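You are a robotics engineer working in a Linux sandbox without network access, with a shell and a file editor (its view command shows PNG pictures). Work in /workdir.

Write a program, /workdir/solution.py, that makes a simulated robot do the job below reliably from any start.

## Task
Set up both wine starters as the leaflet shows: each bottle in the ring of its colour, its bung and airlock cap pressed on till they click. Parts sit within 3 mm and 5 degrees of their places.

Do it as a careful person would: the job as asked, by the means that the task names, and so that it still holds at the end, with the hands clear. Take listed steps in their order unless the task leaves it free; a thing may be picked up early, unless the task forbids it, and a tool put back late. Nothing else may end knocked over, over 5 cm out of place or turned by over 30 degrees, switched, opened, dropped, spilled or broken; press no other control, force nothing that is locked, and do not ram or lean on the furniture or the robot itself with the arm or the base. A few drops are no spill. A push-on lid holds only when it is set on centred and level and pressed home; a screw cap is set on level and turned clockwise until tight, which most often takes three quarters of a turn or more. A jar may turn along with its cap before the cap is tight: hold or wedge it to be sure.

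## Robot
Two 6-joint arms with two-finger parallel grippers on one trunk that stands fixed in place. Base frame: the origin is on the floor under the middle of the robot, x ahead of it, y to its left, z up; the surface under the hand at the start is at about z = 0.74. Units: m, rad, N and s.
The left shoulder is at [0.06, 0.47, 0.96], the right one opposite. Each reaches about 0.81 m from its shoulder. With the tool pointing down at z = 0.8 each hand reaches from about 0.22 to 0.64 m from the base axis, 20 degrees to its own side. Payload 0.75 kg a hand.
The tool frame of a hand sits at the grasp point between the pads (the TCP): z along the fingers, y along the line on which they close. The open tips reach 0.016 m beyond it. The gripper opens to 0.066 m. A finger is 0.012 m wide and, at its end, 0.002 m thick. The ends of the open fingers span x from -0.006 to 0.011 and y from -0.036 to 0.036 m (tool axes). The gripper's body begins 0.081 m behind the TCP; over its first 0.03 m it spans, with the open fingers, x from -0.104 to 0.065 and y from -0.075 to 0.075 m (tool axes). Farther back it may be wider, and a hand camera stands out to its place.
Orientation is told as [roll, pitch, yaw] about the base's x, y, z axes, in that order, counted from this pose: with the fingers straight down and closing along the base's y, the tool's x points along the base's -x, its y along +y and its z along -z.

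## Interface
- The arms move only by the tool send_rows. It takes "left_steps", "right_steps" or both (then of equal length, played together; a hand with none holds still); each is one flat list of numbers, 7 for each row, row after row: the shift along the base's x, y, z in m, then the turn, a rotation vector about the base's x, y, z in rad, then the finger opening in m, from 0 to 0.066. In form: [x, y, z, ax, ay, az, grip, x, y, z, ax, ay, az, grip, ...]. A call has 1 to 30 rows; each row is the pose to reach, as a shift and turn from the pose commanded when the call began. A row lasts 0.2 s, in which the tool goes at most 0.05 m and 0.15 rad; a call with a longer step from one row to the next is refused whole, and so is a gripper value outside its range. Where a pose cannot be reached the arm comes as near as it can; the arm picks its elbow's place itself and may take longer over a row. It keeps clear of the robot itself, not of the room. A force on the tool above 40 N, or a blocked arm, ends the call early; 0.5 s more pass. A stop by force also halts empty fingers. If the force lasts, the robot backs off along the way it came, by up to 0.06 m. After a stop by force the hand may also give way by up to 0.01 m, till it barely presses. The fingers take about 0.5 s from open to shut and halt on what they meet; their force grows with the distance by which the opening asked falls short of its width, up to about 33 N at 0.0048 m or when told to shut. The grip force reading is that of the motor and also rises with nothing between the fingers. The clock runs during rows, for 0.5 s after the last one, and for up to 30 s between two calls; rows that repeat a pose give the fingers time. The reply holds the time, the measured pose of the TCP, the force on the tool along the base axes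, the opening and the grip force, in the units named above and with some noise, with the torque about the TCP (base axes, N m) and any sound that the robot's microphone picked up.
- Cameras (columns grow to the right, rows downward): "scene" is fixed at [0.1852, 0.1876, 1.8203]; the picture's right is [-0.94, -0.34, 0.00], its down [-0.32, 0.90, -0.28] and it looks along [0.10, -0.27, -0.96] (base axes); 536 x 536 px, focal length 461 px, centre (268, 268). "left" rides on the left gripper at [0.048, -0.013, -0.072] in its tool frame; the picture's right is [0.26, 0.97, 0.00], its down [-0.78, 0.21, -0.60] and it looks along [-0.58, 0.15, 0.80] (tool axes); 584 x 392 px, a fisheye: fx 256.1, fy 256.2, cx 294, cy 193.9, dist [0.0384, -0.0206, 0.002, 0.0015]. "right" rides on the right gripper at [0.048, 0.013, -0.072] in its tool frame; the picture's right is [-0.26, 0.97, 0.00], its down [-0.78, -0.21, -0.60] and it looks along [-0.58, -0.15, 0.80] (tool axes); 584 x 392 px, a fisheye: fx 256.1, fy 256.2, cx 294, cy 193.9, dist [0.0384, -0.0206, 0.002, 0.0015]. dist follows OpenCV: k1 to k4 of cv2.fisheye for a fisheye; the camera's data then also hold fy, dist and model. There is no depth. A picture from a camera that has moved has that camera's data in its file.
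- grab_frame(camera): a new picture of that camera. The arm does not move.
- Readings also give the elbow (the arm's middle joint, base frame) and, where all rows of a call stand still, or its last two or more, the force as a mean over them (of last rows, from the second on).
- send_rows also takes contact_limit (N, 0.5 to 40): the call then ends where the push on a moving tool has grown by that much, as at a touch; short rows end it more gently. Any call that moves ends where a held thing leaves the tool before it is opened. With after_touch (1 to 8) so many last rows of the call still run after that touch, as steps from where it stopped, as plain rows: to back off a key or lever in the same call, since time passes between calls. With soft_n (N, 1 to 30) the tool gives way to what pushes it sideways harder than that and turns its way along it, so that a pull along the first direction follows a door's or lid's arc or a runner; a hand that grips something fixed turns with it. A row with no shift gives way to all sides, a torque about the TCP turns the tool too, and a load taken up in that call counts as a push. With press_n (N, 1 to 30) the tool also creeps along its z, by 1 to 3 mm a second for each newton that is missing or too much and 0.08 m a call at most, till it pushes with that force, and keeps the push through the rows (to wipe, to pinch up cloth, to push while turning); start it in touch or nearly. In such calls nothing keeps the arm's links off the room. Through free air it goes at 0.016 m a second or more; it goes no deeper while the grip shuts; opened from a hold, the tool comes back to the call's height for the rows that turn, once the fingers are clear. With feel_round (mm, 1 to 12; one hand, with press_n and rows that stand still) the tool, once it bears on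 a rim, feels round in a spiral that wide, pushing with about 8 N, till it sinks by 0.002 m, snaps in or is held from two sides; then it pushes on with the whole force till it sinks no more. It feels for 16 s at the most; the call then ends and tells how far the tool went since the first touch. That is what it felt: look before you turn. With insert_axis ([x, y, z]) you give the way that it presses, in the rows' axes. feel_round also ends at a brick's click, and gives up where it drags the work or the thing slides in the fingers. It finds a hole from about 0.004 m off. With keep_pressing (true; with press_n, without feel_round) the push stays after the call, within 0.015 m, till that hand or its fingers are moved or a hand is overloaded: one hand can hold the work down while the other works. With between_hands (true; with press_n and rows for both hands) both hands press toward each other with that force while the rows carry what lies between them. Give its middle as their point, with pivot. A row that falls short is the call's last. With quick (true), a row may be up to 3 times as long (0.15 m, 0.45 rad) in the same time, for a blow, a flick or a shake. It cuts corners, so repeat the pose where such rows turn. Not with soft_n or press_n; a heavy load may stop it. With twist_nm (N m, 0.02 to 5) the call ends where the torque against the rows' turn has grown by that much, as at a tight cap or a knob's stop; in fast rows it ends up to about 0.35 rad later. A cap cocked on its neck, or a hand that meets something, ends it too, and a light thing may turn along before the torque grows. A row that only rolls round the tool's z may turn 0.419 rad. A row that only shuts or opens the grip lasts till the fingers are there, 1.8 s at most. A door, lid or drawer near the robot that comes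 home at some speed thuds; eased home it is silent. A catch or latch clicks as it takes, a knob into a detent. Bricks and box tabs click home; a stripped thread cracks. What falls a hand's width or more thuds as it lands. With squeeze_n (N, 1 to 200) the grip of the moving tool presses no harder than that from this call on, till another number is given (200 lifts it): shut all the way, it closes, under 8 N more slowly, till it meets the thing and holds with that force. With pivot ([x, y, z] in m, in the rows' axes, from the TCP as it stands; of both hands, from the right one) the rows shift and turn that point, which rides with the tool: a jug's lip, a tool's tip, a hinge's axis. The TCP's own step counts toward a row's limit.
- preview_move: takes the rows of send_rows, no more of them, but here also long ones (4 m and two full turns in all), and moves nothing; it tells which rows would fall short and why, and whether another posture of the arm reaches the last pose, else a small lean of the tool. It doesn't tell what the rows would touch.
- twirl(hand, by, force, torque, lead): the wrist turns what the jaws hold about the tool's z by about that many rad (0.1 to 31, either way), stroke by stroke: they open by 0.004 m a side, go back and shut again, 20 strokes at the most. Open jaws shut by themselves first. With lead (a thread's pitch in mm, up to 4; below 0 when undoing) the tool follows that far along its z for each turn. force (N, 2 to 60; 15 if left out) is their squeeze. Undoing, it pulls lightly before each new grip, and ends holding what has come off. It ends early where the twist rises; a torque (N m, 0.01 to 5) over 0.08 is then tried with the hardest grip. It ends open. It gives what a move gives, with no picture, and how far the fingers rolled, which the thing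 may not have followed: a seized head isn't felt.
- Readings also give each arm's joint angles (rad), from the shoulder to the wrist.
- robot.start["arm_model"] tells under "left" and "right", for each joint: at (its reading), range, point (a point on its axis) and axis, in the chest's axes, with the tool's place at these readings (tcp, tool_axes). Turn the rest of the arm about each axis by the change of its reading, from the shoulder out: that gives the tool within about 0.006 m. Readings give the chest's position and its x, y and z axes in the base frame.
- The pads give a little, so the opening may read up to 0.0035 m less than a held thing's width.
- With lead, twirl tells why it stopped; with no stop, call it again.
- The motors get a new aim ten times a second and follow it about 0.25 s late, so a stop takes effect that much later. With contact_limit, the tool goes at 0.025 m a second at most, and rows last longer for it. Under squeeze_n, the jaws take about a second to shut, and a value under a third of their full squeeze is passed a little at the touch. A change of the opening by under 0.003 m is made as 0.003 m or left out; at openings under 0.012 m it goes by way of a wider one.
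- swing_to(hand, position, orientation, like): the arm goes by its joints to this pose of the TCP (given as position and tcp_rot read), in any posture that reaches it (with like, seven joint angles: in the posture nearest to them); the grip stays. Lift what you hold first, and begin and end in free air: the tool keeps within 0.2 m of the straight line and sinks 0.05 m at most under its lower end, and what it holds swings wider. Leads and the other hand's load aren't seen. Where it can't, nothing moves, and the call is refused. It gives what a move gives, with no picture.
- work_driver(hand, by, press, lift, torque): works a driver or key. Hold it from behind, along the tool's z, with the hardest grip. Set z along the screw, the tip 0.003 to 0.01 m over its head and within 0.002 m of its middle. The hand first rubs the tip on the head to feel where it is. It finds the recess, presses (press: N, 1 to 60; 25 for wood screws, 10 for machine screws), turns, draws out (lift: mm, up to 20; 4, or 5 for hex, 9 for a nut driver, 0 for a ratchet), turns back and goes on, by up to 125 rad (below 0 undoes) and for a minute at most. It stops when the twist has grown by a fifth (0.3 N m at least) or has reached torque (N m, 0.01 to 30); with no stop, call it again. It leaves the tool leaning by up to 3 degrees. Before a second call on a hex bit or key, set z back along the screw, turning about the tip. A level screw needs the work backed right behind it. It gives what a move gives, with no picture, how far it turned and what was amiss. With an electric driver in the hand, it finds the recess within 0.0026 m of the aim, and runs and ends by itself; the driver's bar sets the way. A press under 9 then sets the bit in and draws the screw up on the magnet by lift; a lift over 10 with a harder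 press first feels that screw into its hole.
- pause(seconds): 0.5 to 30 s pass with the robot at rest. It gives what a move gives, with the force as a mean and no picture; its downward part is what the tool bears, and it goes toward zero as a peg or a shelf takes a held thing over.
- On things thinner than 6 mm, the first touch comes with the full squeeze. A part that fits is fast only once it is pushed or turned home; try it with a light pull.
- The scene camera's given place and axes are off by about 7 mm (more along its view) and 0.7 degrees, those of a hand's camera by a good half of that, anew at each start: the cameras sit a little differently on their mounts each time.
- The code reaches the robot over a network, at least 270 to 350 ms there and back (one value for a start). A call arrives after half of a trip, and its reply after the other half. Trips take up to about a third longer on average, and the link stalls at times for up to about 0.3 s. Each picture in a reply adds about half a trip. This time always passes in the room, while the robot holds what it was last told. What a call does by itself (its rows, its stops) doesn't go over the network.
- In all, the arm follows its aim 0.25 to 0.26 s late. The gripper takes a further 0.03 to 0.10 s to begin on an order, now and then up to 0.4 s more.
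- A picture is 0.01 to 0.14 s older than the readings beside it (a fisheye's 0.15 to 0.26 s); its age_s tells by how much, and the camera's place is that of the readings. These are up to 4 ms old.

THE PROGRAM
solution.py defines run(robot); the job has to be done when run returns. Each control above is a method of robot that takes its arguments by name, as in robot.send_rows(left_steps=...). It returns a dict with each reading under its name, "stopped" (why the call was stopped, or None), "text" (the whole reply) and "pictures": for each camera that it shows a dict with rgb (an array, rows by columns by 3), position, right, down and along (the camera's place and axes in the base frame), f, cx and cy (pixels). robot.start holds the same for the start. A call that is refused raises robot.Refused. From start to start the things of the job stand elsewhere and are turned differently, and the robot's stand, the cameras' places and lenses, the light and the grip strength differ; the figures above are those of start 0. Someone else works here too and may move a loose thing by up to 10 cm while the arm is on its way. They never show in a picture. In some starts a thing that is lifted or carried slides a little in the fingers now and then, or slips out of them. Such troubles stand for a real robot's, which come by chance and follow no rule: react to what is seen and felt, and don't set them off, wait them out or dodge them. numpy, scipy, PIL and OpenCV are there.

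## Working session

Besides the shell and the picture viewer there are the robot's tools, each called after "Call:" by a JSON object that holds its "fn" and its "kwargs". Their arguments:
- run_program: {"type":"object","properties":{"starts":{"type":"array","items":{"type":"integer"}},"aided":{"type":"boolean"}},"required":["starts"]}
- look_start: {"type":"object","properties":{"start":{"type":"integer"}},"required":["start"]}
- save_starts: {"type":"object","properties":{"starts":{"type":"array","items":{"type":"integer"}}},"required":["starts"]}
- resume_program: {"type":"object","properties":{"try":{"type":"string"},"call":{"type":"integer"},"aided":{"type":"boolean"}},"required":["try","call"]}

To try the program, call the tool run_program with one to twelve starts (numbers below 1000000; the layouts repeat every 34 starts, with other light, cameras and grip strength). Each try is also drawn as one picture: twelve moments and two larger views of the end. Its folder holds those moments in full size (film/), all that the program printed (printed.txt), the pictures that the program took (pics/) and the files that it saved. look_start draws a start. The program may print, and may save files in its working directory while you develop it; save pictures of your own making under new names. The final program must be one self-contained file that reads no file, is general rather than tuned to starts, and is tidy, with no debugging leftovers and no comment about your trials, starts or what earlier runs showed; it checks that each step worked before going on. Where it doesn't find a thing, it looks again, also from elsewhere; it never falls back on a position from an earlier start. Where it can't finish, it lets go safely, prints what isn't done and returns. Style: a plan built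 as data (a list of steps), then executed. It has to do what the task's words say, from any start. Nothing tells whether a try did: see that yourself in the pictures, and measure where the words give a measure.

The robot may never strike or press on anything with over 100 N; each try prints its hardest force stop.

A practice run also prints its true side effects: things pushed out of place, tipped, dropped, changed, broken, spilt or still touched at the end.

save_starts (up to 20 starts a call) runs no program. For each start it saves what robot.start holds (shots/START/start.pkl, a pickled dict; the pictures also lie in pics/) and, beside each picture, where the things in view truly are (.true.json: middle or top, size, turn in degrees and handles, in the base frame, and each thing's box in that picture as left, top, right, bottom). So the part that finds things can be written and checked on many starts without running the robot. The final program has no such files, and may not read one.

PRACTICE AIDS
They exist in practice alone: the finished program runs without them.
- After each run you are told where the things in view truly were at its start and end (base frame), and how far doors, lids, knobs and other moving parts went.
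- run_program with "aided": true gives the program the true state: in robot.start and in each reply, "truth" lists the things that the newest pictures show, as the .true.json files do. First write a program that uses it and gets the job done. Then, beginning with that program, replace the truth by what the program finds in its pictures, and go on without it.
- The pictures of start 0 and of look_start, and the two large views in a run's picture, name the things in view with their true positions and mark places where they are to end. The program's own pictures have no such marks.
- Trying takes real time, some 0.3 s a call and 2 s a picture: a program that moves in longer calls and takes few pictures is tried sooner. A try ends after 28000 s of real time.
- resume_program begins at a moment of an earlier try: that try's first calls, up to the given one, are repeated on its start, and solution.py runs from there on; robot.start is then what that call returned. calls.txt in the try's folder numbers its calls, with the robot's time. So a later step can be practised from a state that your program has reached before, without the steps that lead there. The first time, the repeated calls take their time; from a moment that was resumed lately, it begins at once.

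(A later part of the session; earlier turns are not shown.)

```bash
cd /workdir && cat src/30_sight.py src/40_survey.py
```

```text
# ---------------------------------------------------------------- pictures

TABLE_COLOUR = np.array([0.27, 0.33, 0.39], np.float32)
# The mix of red, green and blue that is higher on a thing than beside it; any change for pale ones.
CHANNELS = {"red": (1.2, -1.3, 0), "purple": (1.2, -2.9, 1.5), "yellow": (0.1, 1.1, -1.2), "pale": (0, 0, 0),
            "white": (0.2, 0.2, 0.6), "dark": (-0.6, -0.3, -0.1), "plum": (1.3, -1.9, -0.1), "apple": (0.6, 0.6, -1.2)}
CLEAR_EDGE = 0.06  # contrast from which an edge counts in full


def camera_pose(picture):
    axes = np.column_stack([picture["right"], picture["down"], picture["along"]])
    return Pose(np.array(picture["position"], float), Rotation.from_matrix(axes).as_matrix())


class View:
    """A picture from a hand camera, with the camera's pose and the fingers that hide part of it."""

    def __init__(self, picture, arm):
        self.arm, self.q, self.gap = arm, arm.q.copy(), arm.gap
        self.focal = np.array([picture["f"], picture["fy"]])
        self.centre = np.array([picture["cx"], picture["cy"]])
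        self.lens = np.r_[picture["dist"][::-1], 1]
        self.rgb = cv2.GaussianBlur(np.asarray(picture["rgb"], np.float32) / 255, (0, 0), 0.7)
        self.hands = [(each, each.q.copy(), each.gap) for each in arm.robot.arms]
        self.place()

    def place(self):
        """Reckon the pose from the arm's present calibration."""
        self.pose = self.arm.pose(self.q) @ self.arm.mount
        self.fingers = [block for arm, q, gap in self.hands for block in finger_blocks(arm.pose(q), gap)]

    def project(self, points):
        local = (points - self.pose.p) @ self.pose.R
        aside = np.hypot(local[..., 0], local[..., 1]) + 1e-12
        angle = np.minimum(np.arctan2(aside, local[..., 2]), 1.3)
        scale = angle * np.polyval(self.lens, angle ** 2) / aside
        return self.centre + self.focal * local[..., :2] * scale[..., None]

    def rays(self, pixels):
        offset = (pixels - self.centre) / self.focal
        angle = bent = norm(offset)
        for _ in range(6):
            angle = bent / np.polyval(self.lens, angle ** 2)
        return np.column_stack([unit(offset) * np.sin(angle)[:, None], np.cos(angle)]) @ self.pose.R.T

    def covers(self, pixels, border=4):
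        rows = pixels[..., 1]
        return (norm(pixels - self.centre) < 278 - border) & (rows > border) & (rows < len(self.rgb) - border)

    def sees(self, points, others=()):
        seen = self.covers(self.project(points))
        for other in (*self.fingers, *others):
            seen[seen] = ~other.pierced(points[seen], self.pose.p)
        return seen

    def colours(self, pixels):
        return sample(self.rgb, pixels) * self.arm.balance


def sample(image, pixels):
    """Values of an image at a two-dimensional array of pixel positions."""
    return cv2.remap(image, pixels.astype(np.float32), None, cv2.INTER_LINEAR, borderMode=cv2.BORDER_REPLICATE)


class Outline:
    """The points of a thing's edges that a view should show, and what the picture has there."""

    def __init__(self, thing, view, others=()):
        lines = list(thing.lines(view))
        self.points, along, outward = (np.vstack([line[i] for line in lines]) for i in (1, 2, 3))
        self.mix = np.repeat([CHANNELS[line[0]] for line in lines], [len(line[1]) for line in lines], 0)
        sight = unit(self.points - view.pose.p)
        others = [other for other in others if other is not thing and in_line(other, thing, view)]
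        seen = view.sees(self.points - 0.5 * MM * sight, others) & (norm(np.cross(along, sight)) > 0.15)
        self.points, self.mix, self.thing, self.view = self.points[seen], self.mix[seen], thing, view
        self.pixels = view.project(self.points)
        self.slopes = np.stack([view.project(self.points + step) - self.pixels for step in 1e-5 * np.eye(3)], -1) / 1e-5
        self.normals = unit(np.einsum("nij,nj->ni", self.slopes, along[seen]))[:, ::-1] * [1, -1]
        self.normals *= np.sign(np.einsum("ni,nij,nj->n", self.normals, self.slopes, outward[seen]))[:, None]

    def __len__(self):
        return len(self.points)

    def contrast(self, pixels, width):
        """How strongly the colour falls off outward at pixels (trials by points)."""
        step = self.view.colours(pixels - width * self.normals) - self.view.colours(pixels + width * self.normals)
        return np.where(self.mix.any(1), (step * self.mix).sum(-1), norm(step) * 0.6)

    def edges(self, reach):
        """The way in pixels from each point to the best edge within reach, and that edge's weight."""
        steps = np.arange(-reach - 0.5, reach + 0.6, 0.5)
        contrast = self.contrast(self.pixels + steps[:, None, None] * self.normals, 1.0)
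        before, here, after = contrast[:-2], contrast[1:-1], contrast[2:]
        merit = here * (here >= before) * (here > after) * np.exp(-0.5 * (steps[1:-1, None] / reach) ** 2)
        best = merit.argmax(0), np.arange(len(self))
        before, here, after = before[best], here[best], after[best]
        ways = steps[1:-1][best[0]] + 0.25 * (before - after) / np.minimum(before - 2 * here + after, -1e-6)
        weights = np.clip(1.5 * here / CLEAR_EDGE - 0.5, 0, 1) * (merit[best] > 0)
        return np.where(weights > 0, ways, 0), weights

    def gradient(self):
        """How far each point moves along its normal for each of the six numbers of a motion."""
        shift = np.einsum("ni,nij->nj", self.normals, self.slopes)
        return np.hstack([shift, np.cross(self.points, shift)])


def outlines(things, views, others):
    every = (Outline(thing, view, others) for thing, view in itertools.product(things, views))
    return [outline for outline in every if len(outline) > 5]


def in_line(other, thing, view):
    """Whether another thing is near enough to the line of sight to hide something of a thing."""
    way = thing.middle - view.pose.p
    nearest = view.pose.p + np.clip((other.middle - view.pose.p) @ way / (way @ way), 0, 1) * way
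    return norm(nearest - other.middle) < sum(each.height / 2 + each.radius for each in (other, thing))


# ---------------------------------------------------------------- fitting outlines to pictures

def freedom(shifts, turns=(0, 0, 0), pivot=(0, 0, 0), axes=np.eye(3)):
    """Possible motions as columns of likely size: shifts along the axes and turns about them.
    A motion is a shift and a small turn, which takes a point p to p + shift + turn x p."""
    columns = [np.r_[size * axis, 0, 0, 0] for size, axis in zip(shifts, axes.T) if size]
    columns += [size * np.r_[np.cross(pivot, axis), axis] for size, axis in zip(turns, axes.T) if size]
    return np.array(columns).T


def move(bodies, motion):
    for body in bodies:
        body.pose = Pose(body.pose.p + motion[:3] + np.cross(motion[3:], body.pose.p), turn(motion[3:]) @ body.pose.R)


def search(things, motions, views, others=(), inertia=0.0):
    """The motion that brings things near their places in the pictures, by ever finer random trials.
    With inertia they stay unless that share of their outline more is matched elsewhere."""
    random, best = np.random.default_rng(0), np.zeros((1, motions.shape[1]))
    shown = outlines(things, views, others)
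    for size, width, count in ((1.3, 3.0, 700), (0.55, 2.5, 300), (0.25, 2.0, 200), (0.12, 1.5, 150)):
        steps = size * random.uniform(0.3, 1.7, (count, 1)) * random.standard_normal((count, best.shape[1]))
        trials = np.vstack([best, best[np.arange(count) % len(best)] + steps])
        shifts, turns = np.split((trials @ motions.T)[:, None], 2, axis=2)
        score = inertia * sum(map(len, shown)) * np.exp(-4 * norm(trials) ** 2) - 0.5 * norm(trials) ** 2
        for outline in shown:
            pixels = outline.view.project(outline.points + shifts + np.cross(turns, outline.points))
            score += np.tanh(outline.contrast(pixels, width) / (2.5 * CLEAR_EDGE)).sum(1)
        best = trials[np.argsort(-score)[:8]]
    return motions @ best[0]


def fit(free, views, others=(), reaches=(4, 3, 2, 1.5, 1.5)):
    """Move groups of things or views, each within its freedom, till the outlines lie on edges."""
    things = dict.fromkeys(body for group, _ in free for body in group if body not in views)
    counts = np.cumsum([motions.shape[1] for _, motions in free])
    state = np.zeros(counts[-1])
    for reach in reaches:
        stiffness, pull = np.eye(len(state)), -state
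        for outline in outlines(things, views, others):
            ways, weights = outline.edges(reach)
            weights = weights / (1 + (2.5 * ways / reach) ** 2) / 0.8 ** 2
            slopes = outline.gradient() @ np.hstack(
                [motions * ((outline.thing in group) - (outline.view in group)) for group, motions in free])
            # Blur lets a whole outline grow or shrink a little, which says nothing of its place.
            weighted = slopes.T * weights
            weighted -= np.outer(weighted.sum(1), weights) / (weights.sum() + 1 / 0.35 ** 2)
            stiffness, pull = stiffness + weighted @ slopes, pull + weighted @ ways
        step = np.linalg.solve(stiffness, pull)
        state += step
        for (group, motions), share in zip(free, np.split(step, counts)):
            move(group, motions @ share)


def support(thing, views, others=()):
    """The share of a thing's outline that lies on edges; little where little of it is in view."""
    found = [outline.edges(1.5) for outline in outlines([thing], views, others)]
    count = sum(len(ways) for ways, _ in found)
    return sum(weights @ (np.abs(ways) < 1.1) for ways, weights in found) / max(count, 24)


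# ---------------------------------------------------------------- calibration

def balance_colours(arm, views):
    """Set the camera's gains so that the table has its usual colour."""
    spots = grid(np.arange(0.24, 0.62, 0.01), np.arange(-0.45, 0.45, 0.01), [TABLE])
    colours = np.vstack([sample(view.rgb, view.project(spots)[None])[0][view.sees(spots)] for view in views])
    tint = colours[:, 2] / (colours[:, 0] + 0.01)
    arm.balance = TABLE_COLOUR / np.median(colours[tint > np.median(tint)], axis=0)


def calibrate_mount(arm, views):
    """Find how the camera sits on the hand from where it sees the fingers."""
    fingers = Fingers(Pose(np.zeros(3)))
    for view in views:
        view.pose, view.fingers = arm.mount, []
    motions = freedom([4 * MM, 4 * MM, 5.5 * MM], [0.3 * DEG] * 3, arm.mount.p, arm.mount.R)
    move([fingers], search([fingers], motions[:, :3], views))
    fit([([fingers], motions)], views)
    share = support(fingers, views)
    arm.mount = fingers.pose.inverse() @ arm.mount
    for view in views:
        view.place()
    if share < 0.6:
        raise Trouble(f"the {arm.side} camera does not show its fingers")


def calibrate_arms(arms, views, sightings):
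    """Fit the arms' errors and the things' places on the table to sightings, which are triples
    of a view, a thing and the direction to its middle in the camera's axes."""
    things = list(dict.fromkeys(thing for _, thing, _ in sightings))
    view_of, thing_of = np.array([(views.index(view), things.index(thing)) for view, thing, _ in sightings]).T
    directions = np.array([sighting[2] for sighting in sightings])
    middles = np.array([thing.middle for thing in things])

    def unpack(values):
        errors = ERRORS_USUAL + ERRORS_SPREAD * values[:18].reshape(2, 9)
        return dict(zip(arms, errors)), np.pad(values[18:].reshape(-1, 2), [(0, 0), (0, 1)]) * 0.03

    def misses(values, outlier):
        errors, shifts = unpack(values)
        cameras = [view.arm.pose(view.q, errors[view.arm]) @ view.arm.mount for view in views]
        places, axes = np.array([c.p for c in cameras])[view_of], np.array([c.R for c in cameras])[view_of]
        miss = unit((middles + shifts)[thing_of] - places) - np.einsum("nij,nj->ni", axes, directions)
        miss /= (1 + (norm(miss)[:, None] / outlier) ** 2) ** 0.4
        return np.r_[miss.ravel() / (0.25 * DEG), values]

    values = np.r_[np.ravel([(arm.errors - ERRORS_USUAL) / ERRORS_SPREAD for arm in arms]), np.zeros(2 * len(things))]
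    for outlier in (3 * DEG, 0.6 * DEG):
        values = least_squares(misses, values, args=(outlier,), ftol=1e-4).x
    errors, shifts = unpack(values)
    for arm in arms:
        arm.errors = errors[arm]
    for thing, shift in zip(things, shifts):
        thing.pose = thing.pose.shifted(shift)
    for view in views:
        view.place()
    return things


def sighting(view, thing, middle):
    return view, thing, unit(view.pose.inverse() @ middle)


# ---------------------------------------------------------------- finding things

CELL = 3 * MM
MAP_X, MAP_Y = np.arange(0.14, 0.9, CELL), np.arange(-0.62, 0.66, CELL)
# Red less green and green less blue, as shares of the brightness, and the brightness; their spreads.
# The brightness of pale parts is counted against their surroundings, so that shade does not hide them.
LOOKS = {
    "table": ((-0.16, -0.16, 0.36), (0.08, 0.08, 0.17)),
    "purple": ((0.28, -0.42, 0.3), (0.15, 0.22, 0.3)),
    "yellow": ((0.24, 0.75, 0.47), (0.15, 0.25, 0.35)),
    "plum bottle": ((0.15, -0.06, 0.3), (0.11, 0.12, 0.25)),
    "apple bottle": ((0.23, 0.44, 0.45), (0.12, 0.17, 0.3)),
    "bung": ((0.73, 0.18, 0.35), (0.2, 0.12, 0.3)),
    "cap": ((1.17, 0.06, 0.3), (0.28, 0.14, 0.3)),
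    "airlock": ((-0.13, -0.07, 1.8), (0.09, 0.09, 0.5)),
    "bell": ((-0.03, -0.02, 1.8), (0.09, 0.1, 0.5)),
    "paper": ((0, 0.01, 0.78), (0.08, 0.1, 0.35)),
    "block": ((0.16, 0.2, 0.5), (0.07, 0.08, 0.2)),
}
BANDS = {"plum bottle": "purple", "apple bottle": "yellow"}
SHOWS_AT = {"bung": [0.02], "cap": [0.009], "bell": [0.016], "airlock": [0.05, 0.018]}  # heights over the table
LEAST_SUPPORT = {"plum bottle": 0.35, "apple bottle": 0.35, "airlock": 0.39, "bell": 0.56}
LEAFLET_WIDTH, LEAFLET_DEPTH, LEAFLET_HEIGHT = 0.42, 0.193, 0.265


def likeness(rgb, look):
    """How much colours resemble a look, from 0 to 1."""
    red, green, blue = np.moveaxis(rgb, -1, 0)
    light = (red + green + blue) / 3
    features = [(red - green) / (light + 0.04), (green - blue) / (light + 0.04), light]
    if look in ("airlock", "bell"):
        around = cv2.medianBlur(np.uint8(light.clip(0.1, 1) * 255), 35) / 255
        features[2] = np.minimum(light / around, LOOKS[look][0][2])
    distance = sum(((value - usual) / spread) ** 2 for value, usual, spread in zip(features, *LOOKS[look]))
    return 1 / (1 + distance ** 3)


class TableMap:
    """Level layers above the table that tell in what share of the views a place has some look."""

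    def __init__(self, views):
        self.views, self.layers = views, {}
        pixels = grid(np.arange(0, 392, 4), np.arange(0, 584, 4))[:, ::-1]
        self.clear = [view.sees(view.pose.p + 0.3 * view.rays(pixels)).reshape(98, 146).astype(np.float32)
                      for view in views]

    def singly(self, look, height):
        """For each view, the layer's likeness to a look, and where the view shows the layer."""
        if height not in self.layers:
            spots = grid(MAP_X, MAP_Y, [TABLE + height]).reshape(len(MAP_X), len(MAP_Y), 3).astype(np.float32)
            pixels = [view.project(spots) for view in self.views]
            self.layers = {height: [(view.colours(at), (sample(clear, at / 4) > 0.9) & view.covers(at))
                                    for view, clear, at in zip(self.views, self.clear, pixels)]}
        return [(likeness(colours, look) * shown, shown) for colours, shown in self.layers[height]]

    def layer(self, look, height):
        total, count = np.sum(self.singly(look, height), axis=0)
        return total / (count + 0.7)


def averaged(layer, inside, reach):
    """The mean of a layer over a region round each place; inside tells which offsets it holds."""
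    offsets = np.arange(-round(reach / CELL), round(reach / CELL) + 1) * CELL
    kernel = inside(*np.meshgrid(offsets, offsets, indexing="ij")).astype(np.float32)
    return cv2.filter2D(layer, -1, kernel / kernel.sum(), borderType=cv2.BORDER_CONSTANT)


def over_disc(layer, outer, inner=0.0):
    return averaged(layer, lambda x, y: (np.hypot(x, y) <= outer) & (np.hypot(x, y) >= inner), outer)


def over_strip(layer, heading, ahead, aside):
    """The mean over offsets that lie in one range ahead and in another to either side."""
    def inside(x, y):
        forward, across = x * np.cos(heading) + y * np.sin(heading), np.abs(y * np.cos(heading) - x * np.sin(heading))
        return (forward >= ahead[0]) & (forward <= ahead[1]) & (across >= aside[0]) & (across <= aside[1])
    return averaged(layer, inside, np.hypot(np.abs(ahead).max(), aside[1]))


def summits(score, least, count=1):
    """The best places of a map, on the table."""
    rows, columns = np.nonzero((score == ndimage.maximum_filter(score, 9)) & (score > least))
    order = np.argsort(-score[rows, columns])[:count]
    return [np.array([MAP_X[row], MAP_Y[column], TABLE]) for row, column in zip(rows[order], columns[order])]


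def ring_score(layer):
    return over_disc(layer, 0.044, 0.036) - over_disc(layer, 0.027) - over_disc(layer, 0.062, 0.053)


def best_turned(score, headings, least):
    """The pose on the table where a score, which is a map for each heading, is highest."""
    heading = max(headings, key=lambda heading: score(heading).max())
    return [Pose(place, about_z(heading)) for place in summits(score(heading), least)]


def find_furniture(table):
    """The leaflet, by the foot of its face, and the drilled block."""
    bare, paper, wood = table.layer("table", 0), table.layer("paper", 0), table.layer("block", 0.026)
    half, slope = LEAFLET_WIDTH / 2, unit([LEAFLET_HEIGHT, 0, LEAFLET_DEPTH / 2])
    tent = np.array([[-slope[0], 0, slope[2], 0], [*slope, LEAFLET_DEPTH * slope[0]],
                     [0, 1, 0, half], [0, -1, 0, half], [0, 0, 1, LEAFLET_HEIGHT]])

    def leaflet_score(heading):
        face = over_strip(paper, heading, (0.003, 0.02), (0, half))
        before = over_strip(bare, heading, (-0.02, -0.003), (0, half))
        beside = over_strip(paper, heading, (0, 0.02), (half + 0.005, half + 0.04))
        return face * before * (1 - beside) ** 2

    def block_score(heading):
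        return over_strip(wood, heading, (-0.028, 0.028), (0, 0.06))

    leaflets = best_turned(leaflet_score, np.arange(-76, 77, 2) * DEG, 0.2)
    blocks = best_turned(block_score, np.arange(0, 180, 6) * DEG, 0.3)
    return [Block(pose, tent) for pose in leaflets] + [Block(pose, box_faces(0.056, 0.12, 0.028)) for pose in blocks]


def candidates(name, table):
    """Places where a thing of that name may stand, the likeliest first."""
    if name.endswith("ring"):
        places = summits(ring_score(table.layer(name.split()[0], 0.027)), 0.15, 2)
        return [place + (BOARD_TOP - TABLE) * UP for place in places]
    if name in BANDS:
        score = over_disc(table.layer(name, 0.06), 0.024) * over_disc(table.layer(BANDS[name], 0.138), 0.02)
        return summits(score, 0.02, 3)
    radius, places = Thing(name, None).radius, []
    on_bare = 0.3 + over_disc(table.layer("table", 0), 0.04, 0.025)
    for layer in (table.layer(name, height) for height in SHOWS_AT[name]):
        score = over_disc(layer, 0.8 * radius) - over_disc(layer, 2.2 * radius, 1.6 * radius)
        places += summits(score * on_bare, 0.1, 6)
    return places


def resting_poses(name, place, step=30 * DEG):
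    """The ways in which a part may rest with its middle over a place, the usual one first."""
    part = Thing(name, Pose(place))
    yield part.pose
    if name in SHOWS_AT:
        yield Pose(place + part.height * UP, about_y(np.pi))
        for heading in np.arange(0, 2 * np.pi, step):
            axes = about_z(heading) @ about_y(np.pi / 2)
            yield Pose(place + part.radius * UP - part.height / 2 * axes[:, 2], axes)


def on_table(thing, spread):
    """The freedom of a thing that rests on the table."""
    if abs(thing.pose.axis[2]) > 0.7:
        return freedom([spread, spread, 1 * MM], [0.7 * DEG, 0.7 * DEG, 0], thing.pose.p)
    return freedom([spread, spread, 1 * MM], [0, 6 * DEG, 12 * DEG], thing.middle, about_z(bearing(thing.pose.axis)))


def nearest_views(place, views, hiding=(), count=5):
    views = [view for view in views if view.sees(place[None] + 0.02 * UP, hiding)[0]]
    return sorted(views, key=lambda view: norm(view.pose.p - place))[:count]


def showing(thing, views, others):
    """How well a thing shows where it is taken to be; from 1 on it counts as seen."""
    return support(thing, views, others) / LEAST_SUPPORT.get(thing.name, 0.5)


def locate(thing, motions, views, others):
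    """Fit a thing to the views and tell how well it shows in them."""
    move([thing], search([thing], motions, views, others))
    fit([([thing], motions)], views, others)
    return showing(thing, views, others)


def identify(name, place, views, others):
    """How well a thing of that name shows near a place, and the thing, resting as fits best."""
    best = 0, None
    for pose in resting_poses(name, place):
        thing = Thing(name, pose)
        shown = locate(thing, on_table(thing, 5 * MM), views, others)
        if shown > best[0] + 0.1:
            best = shown, thing
        if shown > 1.4:
            break
    return best


def calibrate(arms, views):
    """Calibrate both arms and cameras: roughly by the rings, then by the red parts as well."""
    for arm in arms:
        own = [view for view in views if view.arm is arm]
        balance_colours(arm, own)
        calibrate_mount(arm, own)
    table, sightings = TableMap(views), []
    for colour in BANDS.values():
        found = [(view, place) for view, (layer, _) in zip(views, table.singly(colour, 0.027))
                 for place in summits(ring_score(layer), 0.42)]
        if len(found) < 3:
            raise Trouble(f"the {colour} ring is not to be seen")
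        middle = np.median([place for _, place in found], axis=0)
        ring = Thing(colour + " ring", Pose(middle + (BOARD_TOP - TABLE) * UP))
        sightings += [sighting(view, ring, place + 0.025 * UP) for view, place in found]
    marks = calibrate_arms(arms, views, sightings)
    table, sightings = TableMap(views), []
    marks += [Thing(name, Pose(place)) for name in ("bung", "cap") for place in candidates(name, table)[:2]]
    for view, mark in itertools.product(views, marks):
        copy = replace(mark)
        if view.sees(mark.middle[None])[0] and locate(copy, freedom([4 * MM, 4 * MM, 0]), [view], ()) > 1.4:
            sightings.append(sighting(view, mark, copy.middle))
    if len(sightings) < 16:
        raise Trouble("too little is to be seen to calibrate the arms")
    calibrate_arms(arms, views, sightings)
```

```bash
cd /workdir && cat src/45_world.py src/50_space.py
```

```text
# ---------------------------------------------------------------- what stands where

@dataclass(frozen=True)
class Fitting:
    """How a part is held and seated. Heights are of its foot over the foot of the thing below."""
    count: int
    grip: float  # the height on the part at which the pads take it
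    width: float  # its width there
    rim: float  # where it meets the rim of its seat
    home: float  # where it ends
    play: float  # how near to the middle it is brought before it is put in
    force: float  # the hardest push that it gets
    squeeze: float = 8  # the grip in which it is carried
    pitch: float = 35  # the best angle between the fingers and its axis, in degrees
    clicks: bool = False
    drop: float = 0.0  # how far above home it is let go
    weight: float = 0.0
    slack: float = 3.5 * MM  # how far from home it may appear to be


BOTTLE = Fitting(1, 138 * MM, 39 * MM, 18 * MM, 0.0, 1.0 * MM, 6, squeeze=200, pitch=18, weight=4.8, slack=5 * MM)
FITTINGS = {
    "plum bottle": BOTTLE,
    "apple bottle": BOTTLE,
    "bung": Fitting(2, 26 * MM, 36 * MM, 158 * MM, 142 * MM, 0.8 * MM, 34, clicks=True),
    "airlock": Fitting(2, 56 * MM, 34 * MM, 29 * MM, 5 * MM, 0.7 * MM, 6, pitch=30),
    "bell": Fitting(2, 27 * MM, 22 * MM, 78 * MM, 35 * MM, 0.6 * MM, 0, drop=27 * MM),
    "cap": Fitting(2, 10 * MM, 43 * MM, 78 * MM, 69 * MM, 0.6 * MM, 34, clicks=True),
}
PLATFORM = Block(Pose(np.array([-0.13, 0, 0])), box_faces(0.6, 1.3, 0.85))


def home_pose(name, seat):
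    return seat.pose @ Pose(FITTINGS[name].home * UP)


def top_of(stack):
    """The thing in a stack that takes the next part."""
    return next(thing for thing in reversed(stack) if thing.name != "bell")


def next_for(stack):
    """The name of the part that a stack needs next, or None."""
    bottle = next(name for name, colour in BANDS.items() if stack[0].name.startswith(colour))
    return (bottle, "bung", "airlock", "bell", "cap", None)[len(stack) - 1]


def at_home(part, seat):
    proper = Thing(part.name, home_pose(part.name, seat))
    near = norm(part.middle - proper.middle) < FITTINGS[part.name].slack
    return near and angle_between(part.pose.axis, proper.pose.axis) < 4 * DEG


def entered(part, stack):
    """Whether a part is the one that a stack needs and has its foot in the seat."""
    foot = top_of(stack).pose.inverse() @ part.pose.p
    return part.name == next_for(stack) and norm(level(foot)) < 5 * MM and foot[2] < FITTINGS[part.name].rim - 2 * MM


def bell_shows(airlock, view):
    """Whether a view from above has the white top of a bell round the tube, not the reddish floor."""
    bell = Thing("bell", home_pose("bell", airlock))

    def redness(*radii):
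        circles = [about_z(angle) @ [radius * MM, 0, bell.height] for radius, angle in grid(radii, np.arange(36) * 10 * DEG)]
        red, green, blue = view.colours(view.project(bell.pose @ circles)[None]).T
        return np.median((red - green) / (red + green + blue))

    return redness(6, 7, 8, 9) - redness(1, 2) / 2 < 0.01


def on_seat(thing, spread, tilt):
    """The freedom of a thing in a ring or on another part."""
    return freedom([spread] * 3, [tilt, tilt, 0], thing.middle)


class World:
    """The loose parts, the obstacles, and each ring with the parts that are seated on it."""

    def __init__(self):
        self.stacks = {colour: [] for colour in BANDS.values()}
        self.loose, self.board, self.furniture, self.bare = [], None, [], None

    @property
    def things(self):
        return [thing for stack in self.stacks.values() for thing in stack] + self.loose

    def obstacles(self, *excepted):
        everything = (*self.things, PLATFORM, self.board, *self.furniture)
        return [each for each in everything if each is not None and each not in excepted]

    def missing(self, name):
        return FITTINGS[name].count - sum(thing.name == name for thing in self.things)

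    def take_stock(self, views):
        """Find everything anew. What was seated stays so while it is seen in its place."""
        table, fresh = TableMap(views), World()
        fresh.furniture, fresh.bare = find_furniture(table), over_disc(table.layer("table", 0), 0.04)
        rings = [ring for colour in self.stacks for ring in fresh.find(colour + " ring", 1, table, views, 0.55)]
        if len(rings) < 2 or abs(norm(rings[0].pose.p - rings[1].pose.p) - 0.14) > 0.012:
            raise Trouble("the board is not to be seen")
        first, second = (ring.pose.p for ring in rings)
        board = Pose(np.r_[(first + second)[:2] / 2, TABLE], about_z(bearing(second - first)))
        fresh.board = Block(board, box_faces(0.27, 0.12, BOARD_TOP - TABLE))
        for ring, (colour, stack) in zip(rings, self.stacks.items()):
            fresh.stacks[colour] = standing(ring, len(stack), views)
        for name in FITTINGS:
            fresh.loose += fresh.find(name, fresh.missing(name), table, views)
        for stack in fresh.stacks.values():
            fresh.look_on_top(stack, views)
        return fresh

    def find(self, name, count, table, views, least=1):
        """Up to so many things of a name, those that show best."""
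        found = []
        for place in candidates(name, table) if count else ():
            if self.board and self.board.distance(place + 7 * MM * UP) < 0:
                place = level(place) + BOARD_TOP * UP
            near = nearest_views(place, views, self.furniture)
            taken = [*self.things, *self.furniture, *(thing for shown, thing in found if shown > 1.4)]
            wanted = sum(shown > 1.4 for shown, _ in found) < count
            free = all(other.distance(place + [3 * MM * UP, 30 * MM * UP]).min() > 6 * MM for other in taken)
            if wanted and free and len(near) > 1:
                shown, thing = identify(name, place, near, self.things)
                rivals = [pair for pair in found if thing and norm(pair[1].middle - thing.middle) < 2 * thing.radius]
                if shown > max([least, *(other for other, _ in rivals)]):
                    found = [pair for pair in found if pair not in rivals] + [(shown, thing)]
        return [thing for _, thing in sorted(found, key=lambda pair: -pair[0])[:count]]

    def look_on_top(self, stack, views):
        """Look for a missing part on the stack that needs it, where it may have come to rest."""
        name, seat = next_for(stack), top_of(stack)
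        if name and self.missing(name):
            fitting = FITTINGS[name]
            parts = [Thing(name, seat.pose @ Pose(height * UP)) for height in (fitting.home + fitting.drop, fitting.rim)]
            near = nearest_views(parts[0].middle, views, count=7)
            shown = [locate(part, on_seat(part, 3 * MM, 4 * DEG), near, self.things) for part in parts]
            if max(shown) > 1:
                self.loose.append(parts[np.argmax(shown)])

    def free_places(self):
        """Places on the bare table with room round them."""
        places = grid(MAP_X[::10], MAP_Y[::10], [TABLE])
        free = (self.bare[::10, ::10].ravel() > 0.6) & (np.abs(places[:, 0] - 0.42) < 0.19)
        for other in self.obstacles():
            free &= other.distance(places + 0.01 * UP) > 0.055
        return places[free]


def standing(ring, length, views):
    """The stack of a length on a ring, less those parts at its top that the views do not show."""
    stack = [ring]
    while len(stack) < length:
        stack.append(Thing(next_for(stack), home_pose(next_for(stack), top_of(stack))))
    column, top = stack[1:], top_of(stack)
    if column:
        near, motions = nearest_views(top.middle, views, count=7), on_seat(column[0], 2 * MM, 0.4 * DEG)
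        move(column, search(column, motions, near, stack))
        fit([(column, motions)], near, stack)
        if showing(top, near, stack) < 0.6:
            return standing(ring, stack.index(top), views)
    return stack


# ---------------------------------------------------------------- keeping clear

# The hand's body and camera as spheres (x, y, z, radius) in the tool frame, in millimetres.
HAND_BODY = np.array([(x, y, -96, 18) for x in (-20, 20) for y in (-60, -36, -12, 12, 36, 60)]
                     + [(x, y, -96, 18) for x in (-45, -67, -88) for y in (-7, 7)]
                     + [(50, y, -88, 21) for y in (-12, 12)] + [(0, 0, z, 46) for z in (-135, -168, -200)]) * MM
FINGER = np.array([(x, y, 16 - back, 0.5 + back / 25) for back in (0, 7, 15, 25, 37, 51, 67, 83)
                   for x in (7.3 + 0.25 * back, 3 - 0.05 * back, -1.3 - 0.36 * back)
                   for y in (0.5 + back / 25, 2 + 0.4 * back)]) * MM
ROOM = 25 * MM  # the clearance kept on the way


def spheres(arm, q, gap, held=None):
    """Centres and radii that cover the fingers, the hand, the arm and a held part."""
    tool, _, (shoulder, _, elbow, wrist, _, _) = arm.chain(q + arm.deviation(q))
    local = [(FINGER + [0, gap / 2, 0, 0]) * [1, side, 1, 1] for side in (-1, 1)] + [HAND_BODY]
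    if held:
        local.append(np.pad(held.pose @ held.surface, [(0, 0), (0, 1)]))
    local = np.vstack(local)
    links = np.vstack([np.linspace(wrist, elbow, 7), np.linspace(elbow, shoulder, 6)[1:3]])
    return np.vstack([tool @ local[:, :3], links]), np.r_[local[:, 3], np.full(len(links), 0.048)]


def clearances(arm, path, gap, obstacles, held=None):
    """The least distance to the table and to obstacles at each of some joint positions."""
    centres, radii = map(np.array, zip(*(spheres(arm, q, gap, held) for q in path)))
    least = centres[..., 2] - TABLE - radii
    least[:, :2 * len(FINGER)] += 12 * MM  # fingertips may come close to the table
    for obstacle in obstacles:
        least = np.minimum(least, obstacle.distance(centres) - radii)
    return least.min(1)


class Limb:
    """An arm, at one or more joint positions, as an obstacle for the other."""

    def __init__(self, arm, *path):
        self.centres, self.radii = map(np.concatenate, zip(*(spheres(arm, q, OPEN, arm.held) for q in path or [arm.q])))

    def distance(self, points):
        gaps = cdist(points.reshape(-1, 3), self.centres) - self.radii
        return gaps.min(1).reshape(points.shape[:-1]) - 10 * MM


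def raised(arm, q, height):
    """A straight way up to a height, drawn toward the shoulder or away from it as reach demands."""
    start = arm.pose(q)
    if start.p[2] > height - 0.01:
        return []
    inward = unit(level(arm.shoulder - start.p))
    paths = [arm.line(start, start.shifted((height - start.p[2]) * UP + pull * inward))
             for pull in (0, 0.03, -0.03, 0.06, -0.06, 0.1, 0.15)]
    return min(filter(None, paths), key=lambda path: max(strain(path[-1]), strain(q) + 0.3), default=None)


def sweeps(arm, start, goal):
    """Ways between two joint positions: round the shoulder with the tool steady, then by the joints."""
    count = int(np.abs(goal - start).max() / 0.035) + 3
    ends = [arm.pose(q) for q in (start, goal)]
    turns = [arm.heading(pose.p) for pose in ends]
    first, last = (pose.turned(about_z(-angle), arm.shoulder) for pose, angle in zip(ends, turns))
    spin = bearing(last.R[:, 1]) - bearing(first.R[:, 1])
    spin = (spin + np.pi) % (2 * np.pi) - np.pi
    lean = rotvec(about_z(-spin) @ last.R @ first.R.T)
    path = [arm.solve(Pose(first.p + share * (last.p - first.p), about_z(share * spin) @ turn(share * lean) @ first.R)
                      .turned(about_z(turns[0] + share * (turns[1] - turns[0])), arm.shoulder))
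            for share in np.linspace(0, 1, count)]
    if all(q is not None for q in path) and np.abs(np.diff(path, axis=0)).max() < 0.35:
        yield path[1:]
    yield list(np.linspace(start, goal, count)[1:])


def route(arm, goal, obstacles):
    """The lowest way to joint positions that keeps clear, as legs: up, across and down."""
    best, best_lack = None, np.inf
    for height in np.r_[0, np.arange(0.84, 1.25, 0.04)]:
        up, down = raised(arm, arm.q, height), raised(arm, goal, height)
        if up is None or down is None or (height and not up and not down):
            continue
        for across in sweeps(arm, [arm.q, *up][-1], [goal, *down][-1]):
            legs = [leg for leg in (up, across, [goal, *down][-2::-1] if down else []) if len(leg)]
            path = [arm.q, *itertools.chain(*legs)]
            poses = [arm.pose(q) for q in path]
            if arm.held and arm.held.name in BANDS and min((pose @ arm.held.pose).axis[2] for pose in poses) < 0.97:
                continue
            clear = clearances(arm, path, arm.gap, obstacles, arm.held)
            gone = np.r_[0, np.cumsum(norm(np.diff([pose.p for pose in poses], axis=0)))]
            wanted = np.minimum(ROOM, np.minimum(clear[0] + 0.1 * gone, clear[-1] + 0.1 * (gone[-1] - gone)))
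            lack = (wanted - clear).max()
            if lack < 2 * MM:
                return legs
            if lack < best_lack and np.all(clear > np.minimum(wanted - 4 * MM, 10 * MM)):
                best, best_lack = legs, lack
    if best is None:
        raise Trouble(f"there is no free way for the {arm.side} arm")
    return best


# ---------------------------------------------------------------- choosing holds and outlooks

BACK_OFF, LIFT = 75 * MM, 45 * MM
# Angles between the fingers and a part's axis, in degrees; beyond 65 a part cannot be seated.
PITCHES = (35, 44, 27, 18, 55, 8, 65, -5, -25, -40, -55, 90, 115, 130, 145, -90, -115, -130, -145)


@dataclass
class Hold:
    cost: float
    arm: Arm
    tool: Pose


def backed(tool, way=BACK_OFF):
    return tool @ Pose(-way * UP)


def opening_for(name):
    return min(FITTINGS[name].width + 22 * MM, OPEN)


def strain(q):
    """A cost for joint positions that are near their ends, stretch the elbow or twist the wrist."""
    margin = np.minimum(q - JOINTS_LOW, JOINTS_HIGH - q)
    return 16 * np.sum(np.maximum([0.25, 0.25, 0.5, 0.25, 0.25, 0.25] - margin, 0) ** 2) + 0.15 * abs(q[3]) + 0.1 * abs(q[5])


def grasp_for(name, pitch):
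    """The pose of the tool in the frame of a part that it holds with its fingers at a pitch."""
    axes = tool_axes(0, pitch * DEG)
    return Pose(FITTINGS[name].grip * UP - axes @ PAD, axes)


def best_hold(arm, name, pose, grasp, obstacles, random, margin=0.06):
    """The best way round its axis for an arm to have a part at a pose in a grasp, or None."""
    if norm(pose.p - arm.shoulder) > 0.86:
        return None
    options = []
    for spin in np.arange(0, 360, 10) * DEG:
        tool = pose @ Pose(np.zeros(3), about_z(spin)) @ grasp
        if tool.R[2, 2] < -0.35 and abs(tool.R[2, 1]) < 0.25:
            ends = (tool, tool.shifted(LIFT * UP), backed(tool), backed(tool, BACK_OFF / 2))
            path = list(itertools.takewhile(lambda q: q is not None, (arm.solve(end, margin) for end in ends)))
            if len(path) == len(ends):
                options.append((max(map(strain, path)) + 4 * abs(tool.R[2, 1]) + random(), tool, path))
    best = None
    for cost, tool, path in sorted(options, key=lambda option: option[0]):
        if best and cost > best.cost:
            break
        clear = clearances(arm, path, opening_for(name), obstacles).min()
        cost += 5 * max(1 - clear / ROOM, 0) ** 2
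        if clear > 5 * MM and (not best or cost < best.cost):
            best = Hold(cost, arm, tool)
    return best


def best_move(arms, part, target, obstacles, seated, random):
    """The cheapest pair of holds that takes a part to a target pose in one grip, or None."""
    best, least = None, np.inf
    costs = sorted((min(abs(pitch - FITTINGS[part.name].pitch) / 22, 3), pitch) for pitch in PITCHES)
    for (cost, pitch), arm in itertools.product(costs, arms):
        if cost < least - 0.7 and not (seated and abs(pitch) > 65):
            grasp = grasp_for(part.name, pitch)
            pick = best_hold(arm, part.name, part.pose, grasp, obstacles[0], random)
            place = pick and best_hold(arm, part.name, target, grasp, obstacles[1], random)
            if place and cost + pick.cost + place.cost < least:
                best, least = (pick, place), cost + pick.cost + place.cost
    return best and Move(least, part, target, seated, *best)


@dataclass
class Move:
    cost: float
    part: Thing
    target: Pose
    seats: bool
    pick: Hold
    place: Hold


def looks_across(arm, point, direction):
    """Ways (cost, line of sight, tool axes) to see a point from the side, across a direction."""
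    for azimuth, dip, (aside, tip) in itertools.product(
            np.arange(0, 360, 15) * DEG, (24, 36, 50), ((0, 16), (-25, 12), (25, 12))):
        sight, crossing = about_z(azimuth) @ about_y(dip * DEG)[:, 0], abs(np.sin(azimuth - bearing(direction)))
        if crossing > 0.55 and sight @ level(point - arm.shoulder) > -0.1:
            cost = 3 * (1 - crossing) + dip / 40 + abs(aside) / 60
            yield cost, sight, tool_axes(azimuth + aside * DEG, (90 - dip - tip) * DEG)


def looks_down(arm, point):
    """Ways to see a point from steeply above; a rolled hand brings its camera farther out."""
    heading = arm.heading(point)
    for dip, pitch, roll in itertools.product((86, 79, 72, 65), range(0, 61, 15), range(-150, 151, 30)):
        sight = about_z(heading) @ about_y(dip * DEG)[:, 0]
        axes = tool_axes(heading, pitch * DEG) @ about_z(roll * DEG)
        right, down, along = sight @ axes @ arm.mount.R
        if abs(right) < along and -0.62 * along < down < 0:
            yield (86 - dip) / 10 + abs(roll) / 150, sight, axes


def outlook(arm, point, looks, obstacles, hiding, random):
    """The best joint positions for one of some ways to see a point, or None."""
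    options = [(cost + 8 * distance + random(), point - distance * sight, axes)
               for (cost, sight, axes), distance in itertools.product(looks, (0.15, 0.18, 0.22, 0.27, 0.35))]
    best, least = None, np.inf
    for cost, eye, axes in sorted(options, key=lambda option: option[0]):
        tool = Pose(eye - axes @ arm.mount.p, axes)
        q = arm.solve(tool) if cost < least else None
        if q is not None and cost + strain(q) < least:
            around = point + 22 * MM * np.vstack([np.eye(3), -np.eye(3)])
            seen = not any(other.pierced(around, eye).any() for other in (*hiding, *finger_blocks(tool, OPEN)))
            if seen and clearances(arm, [q], OPEN, obstacles)[0] > ROOM:
                best, least = q, cost + strain(q)
    return best
```

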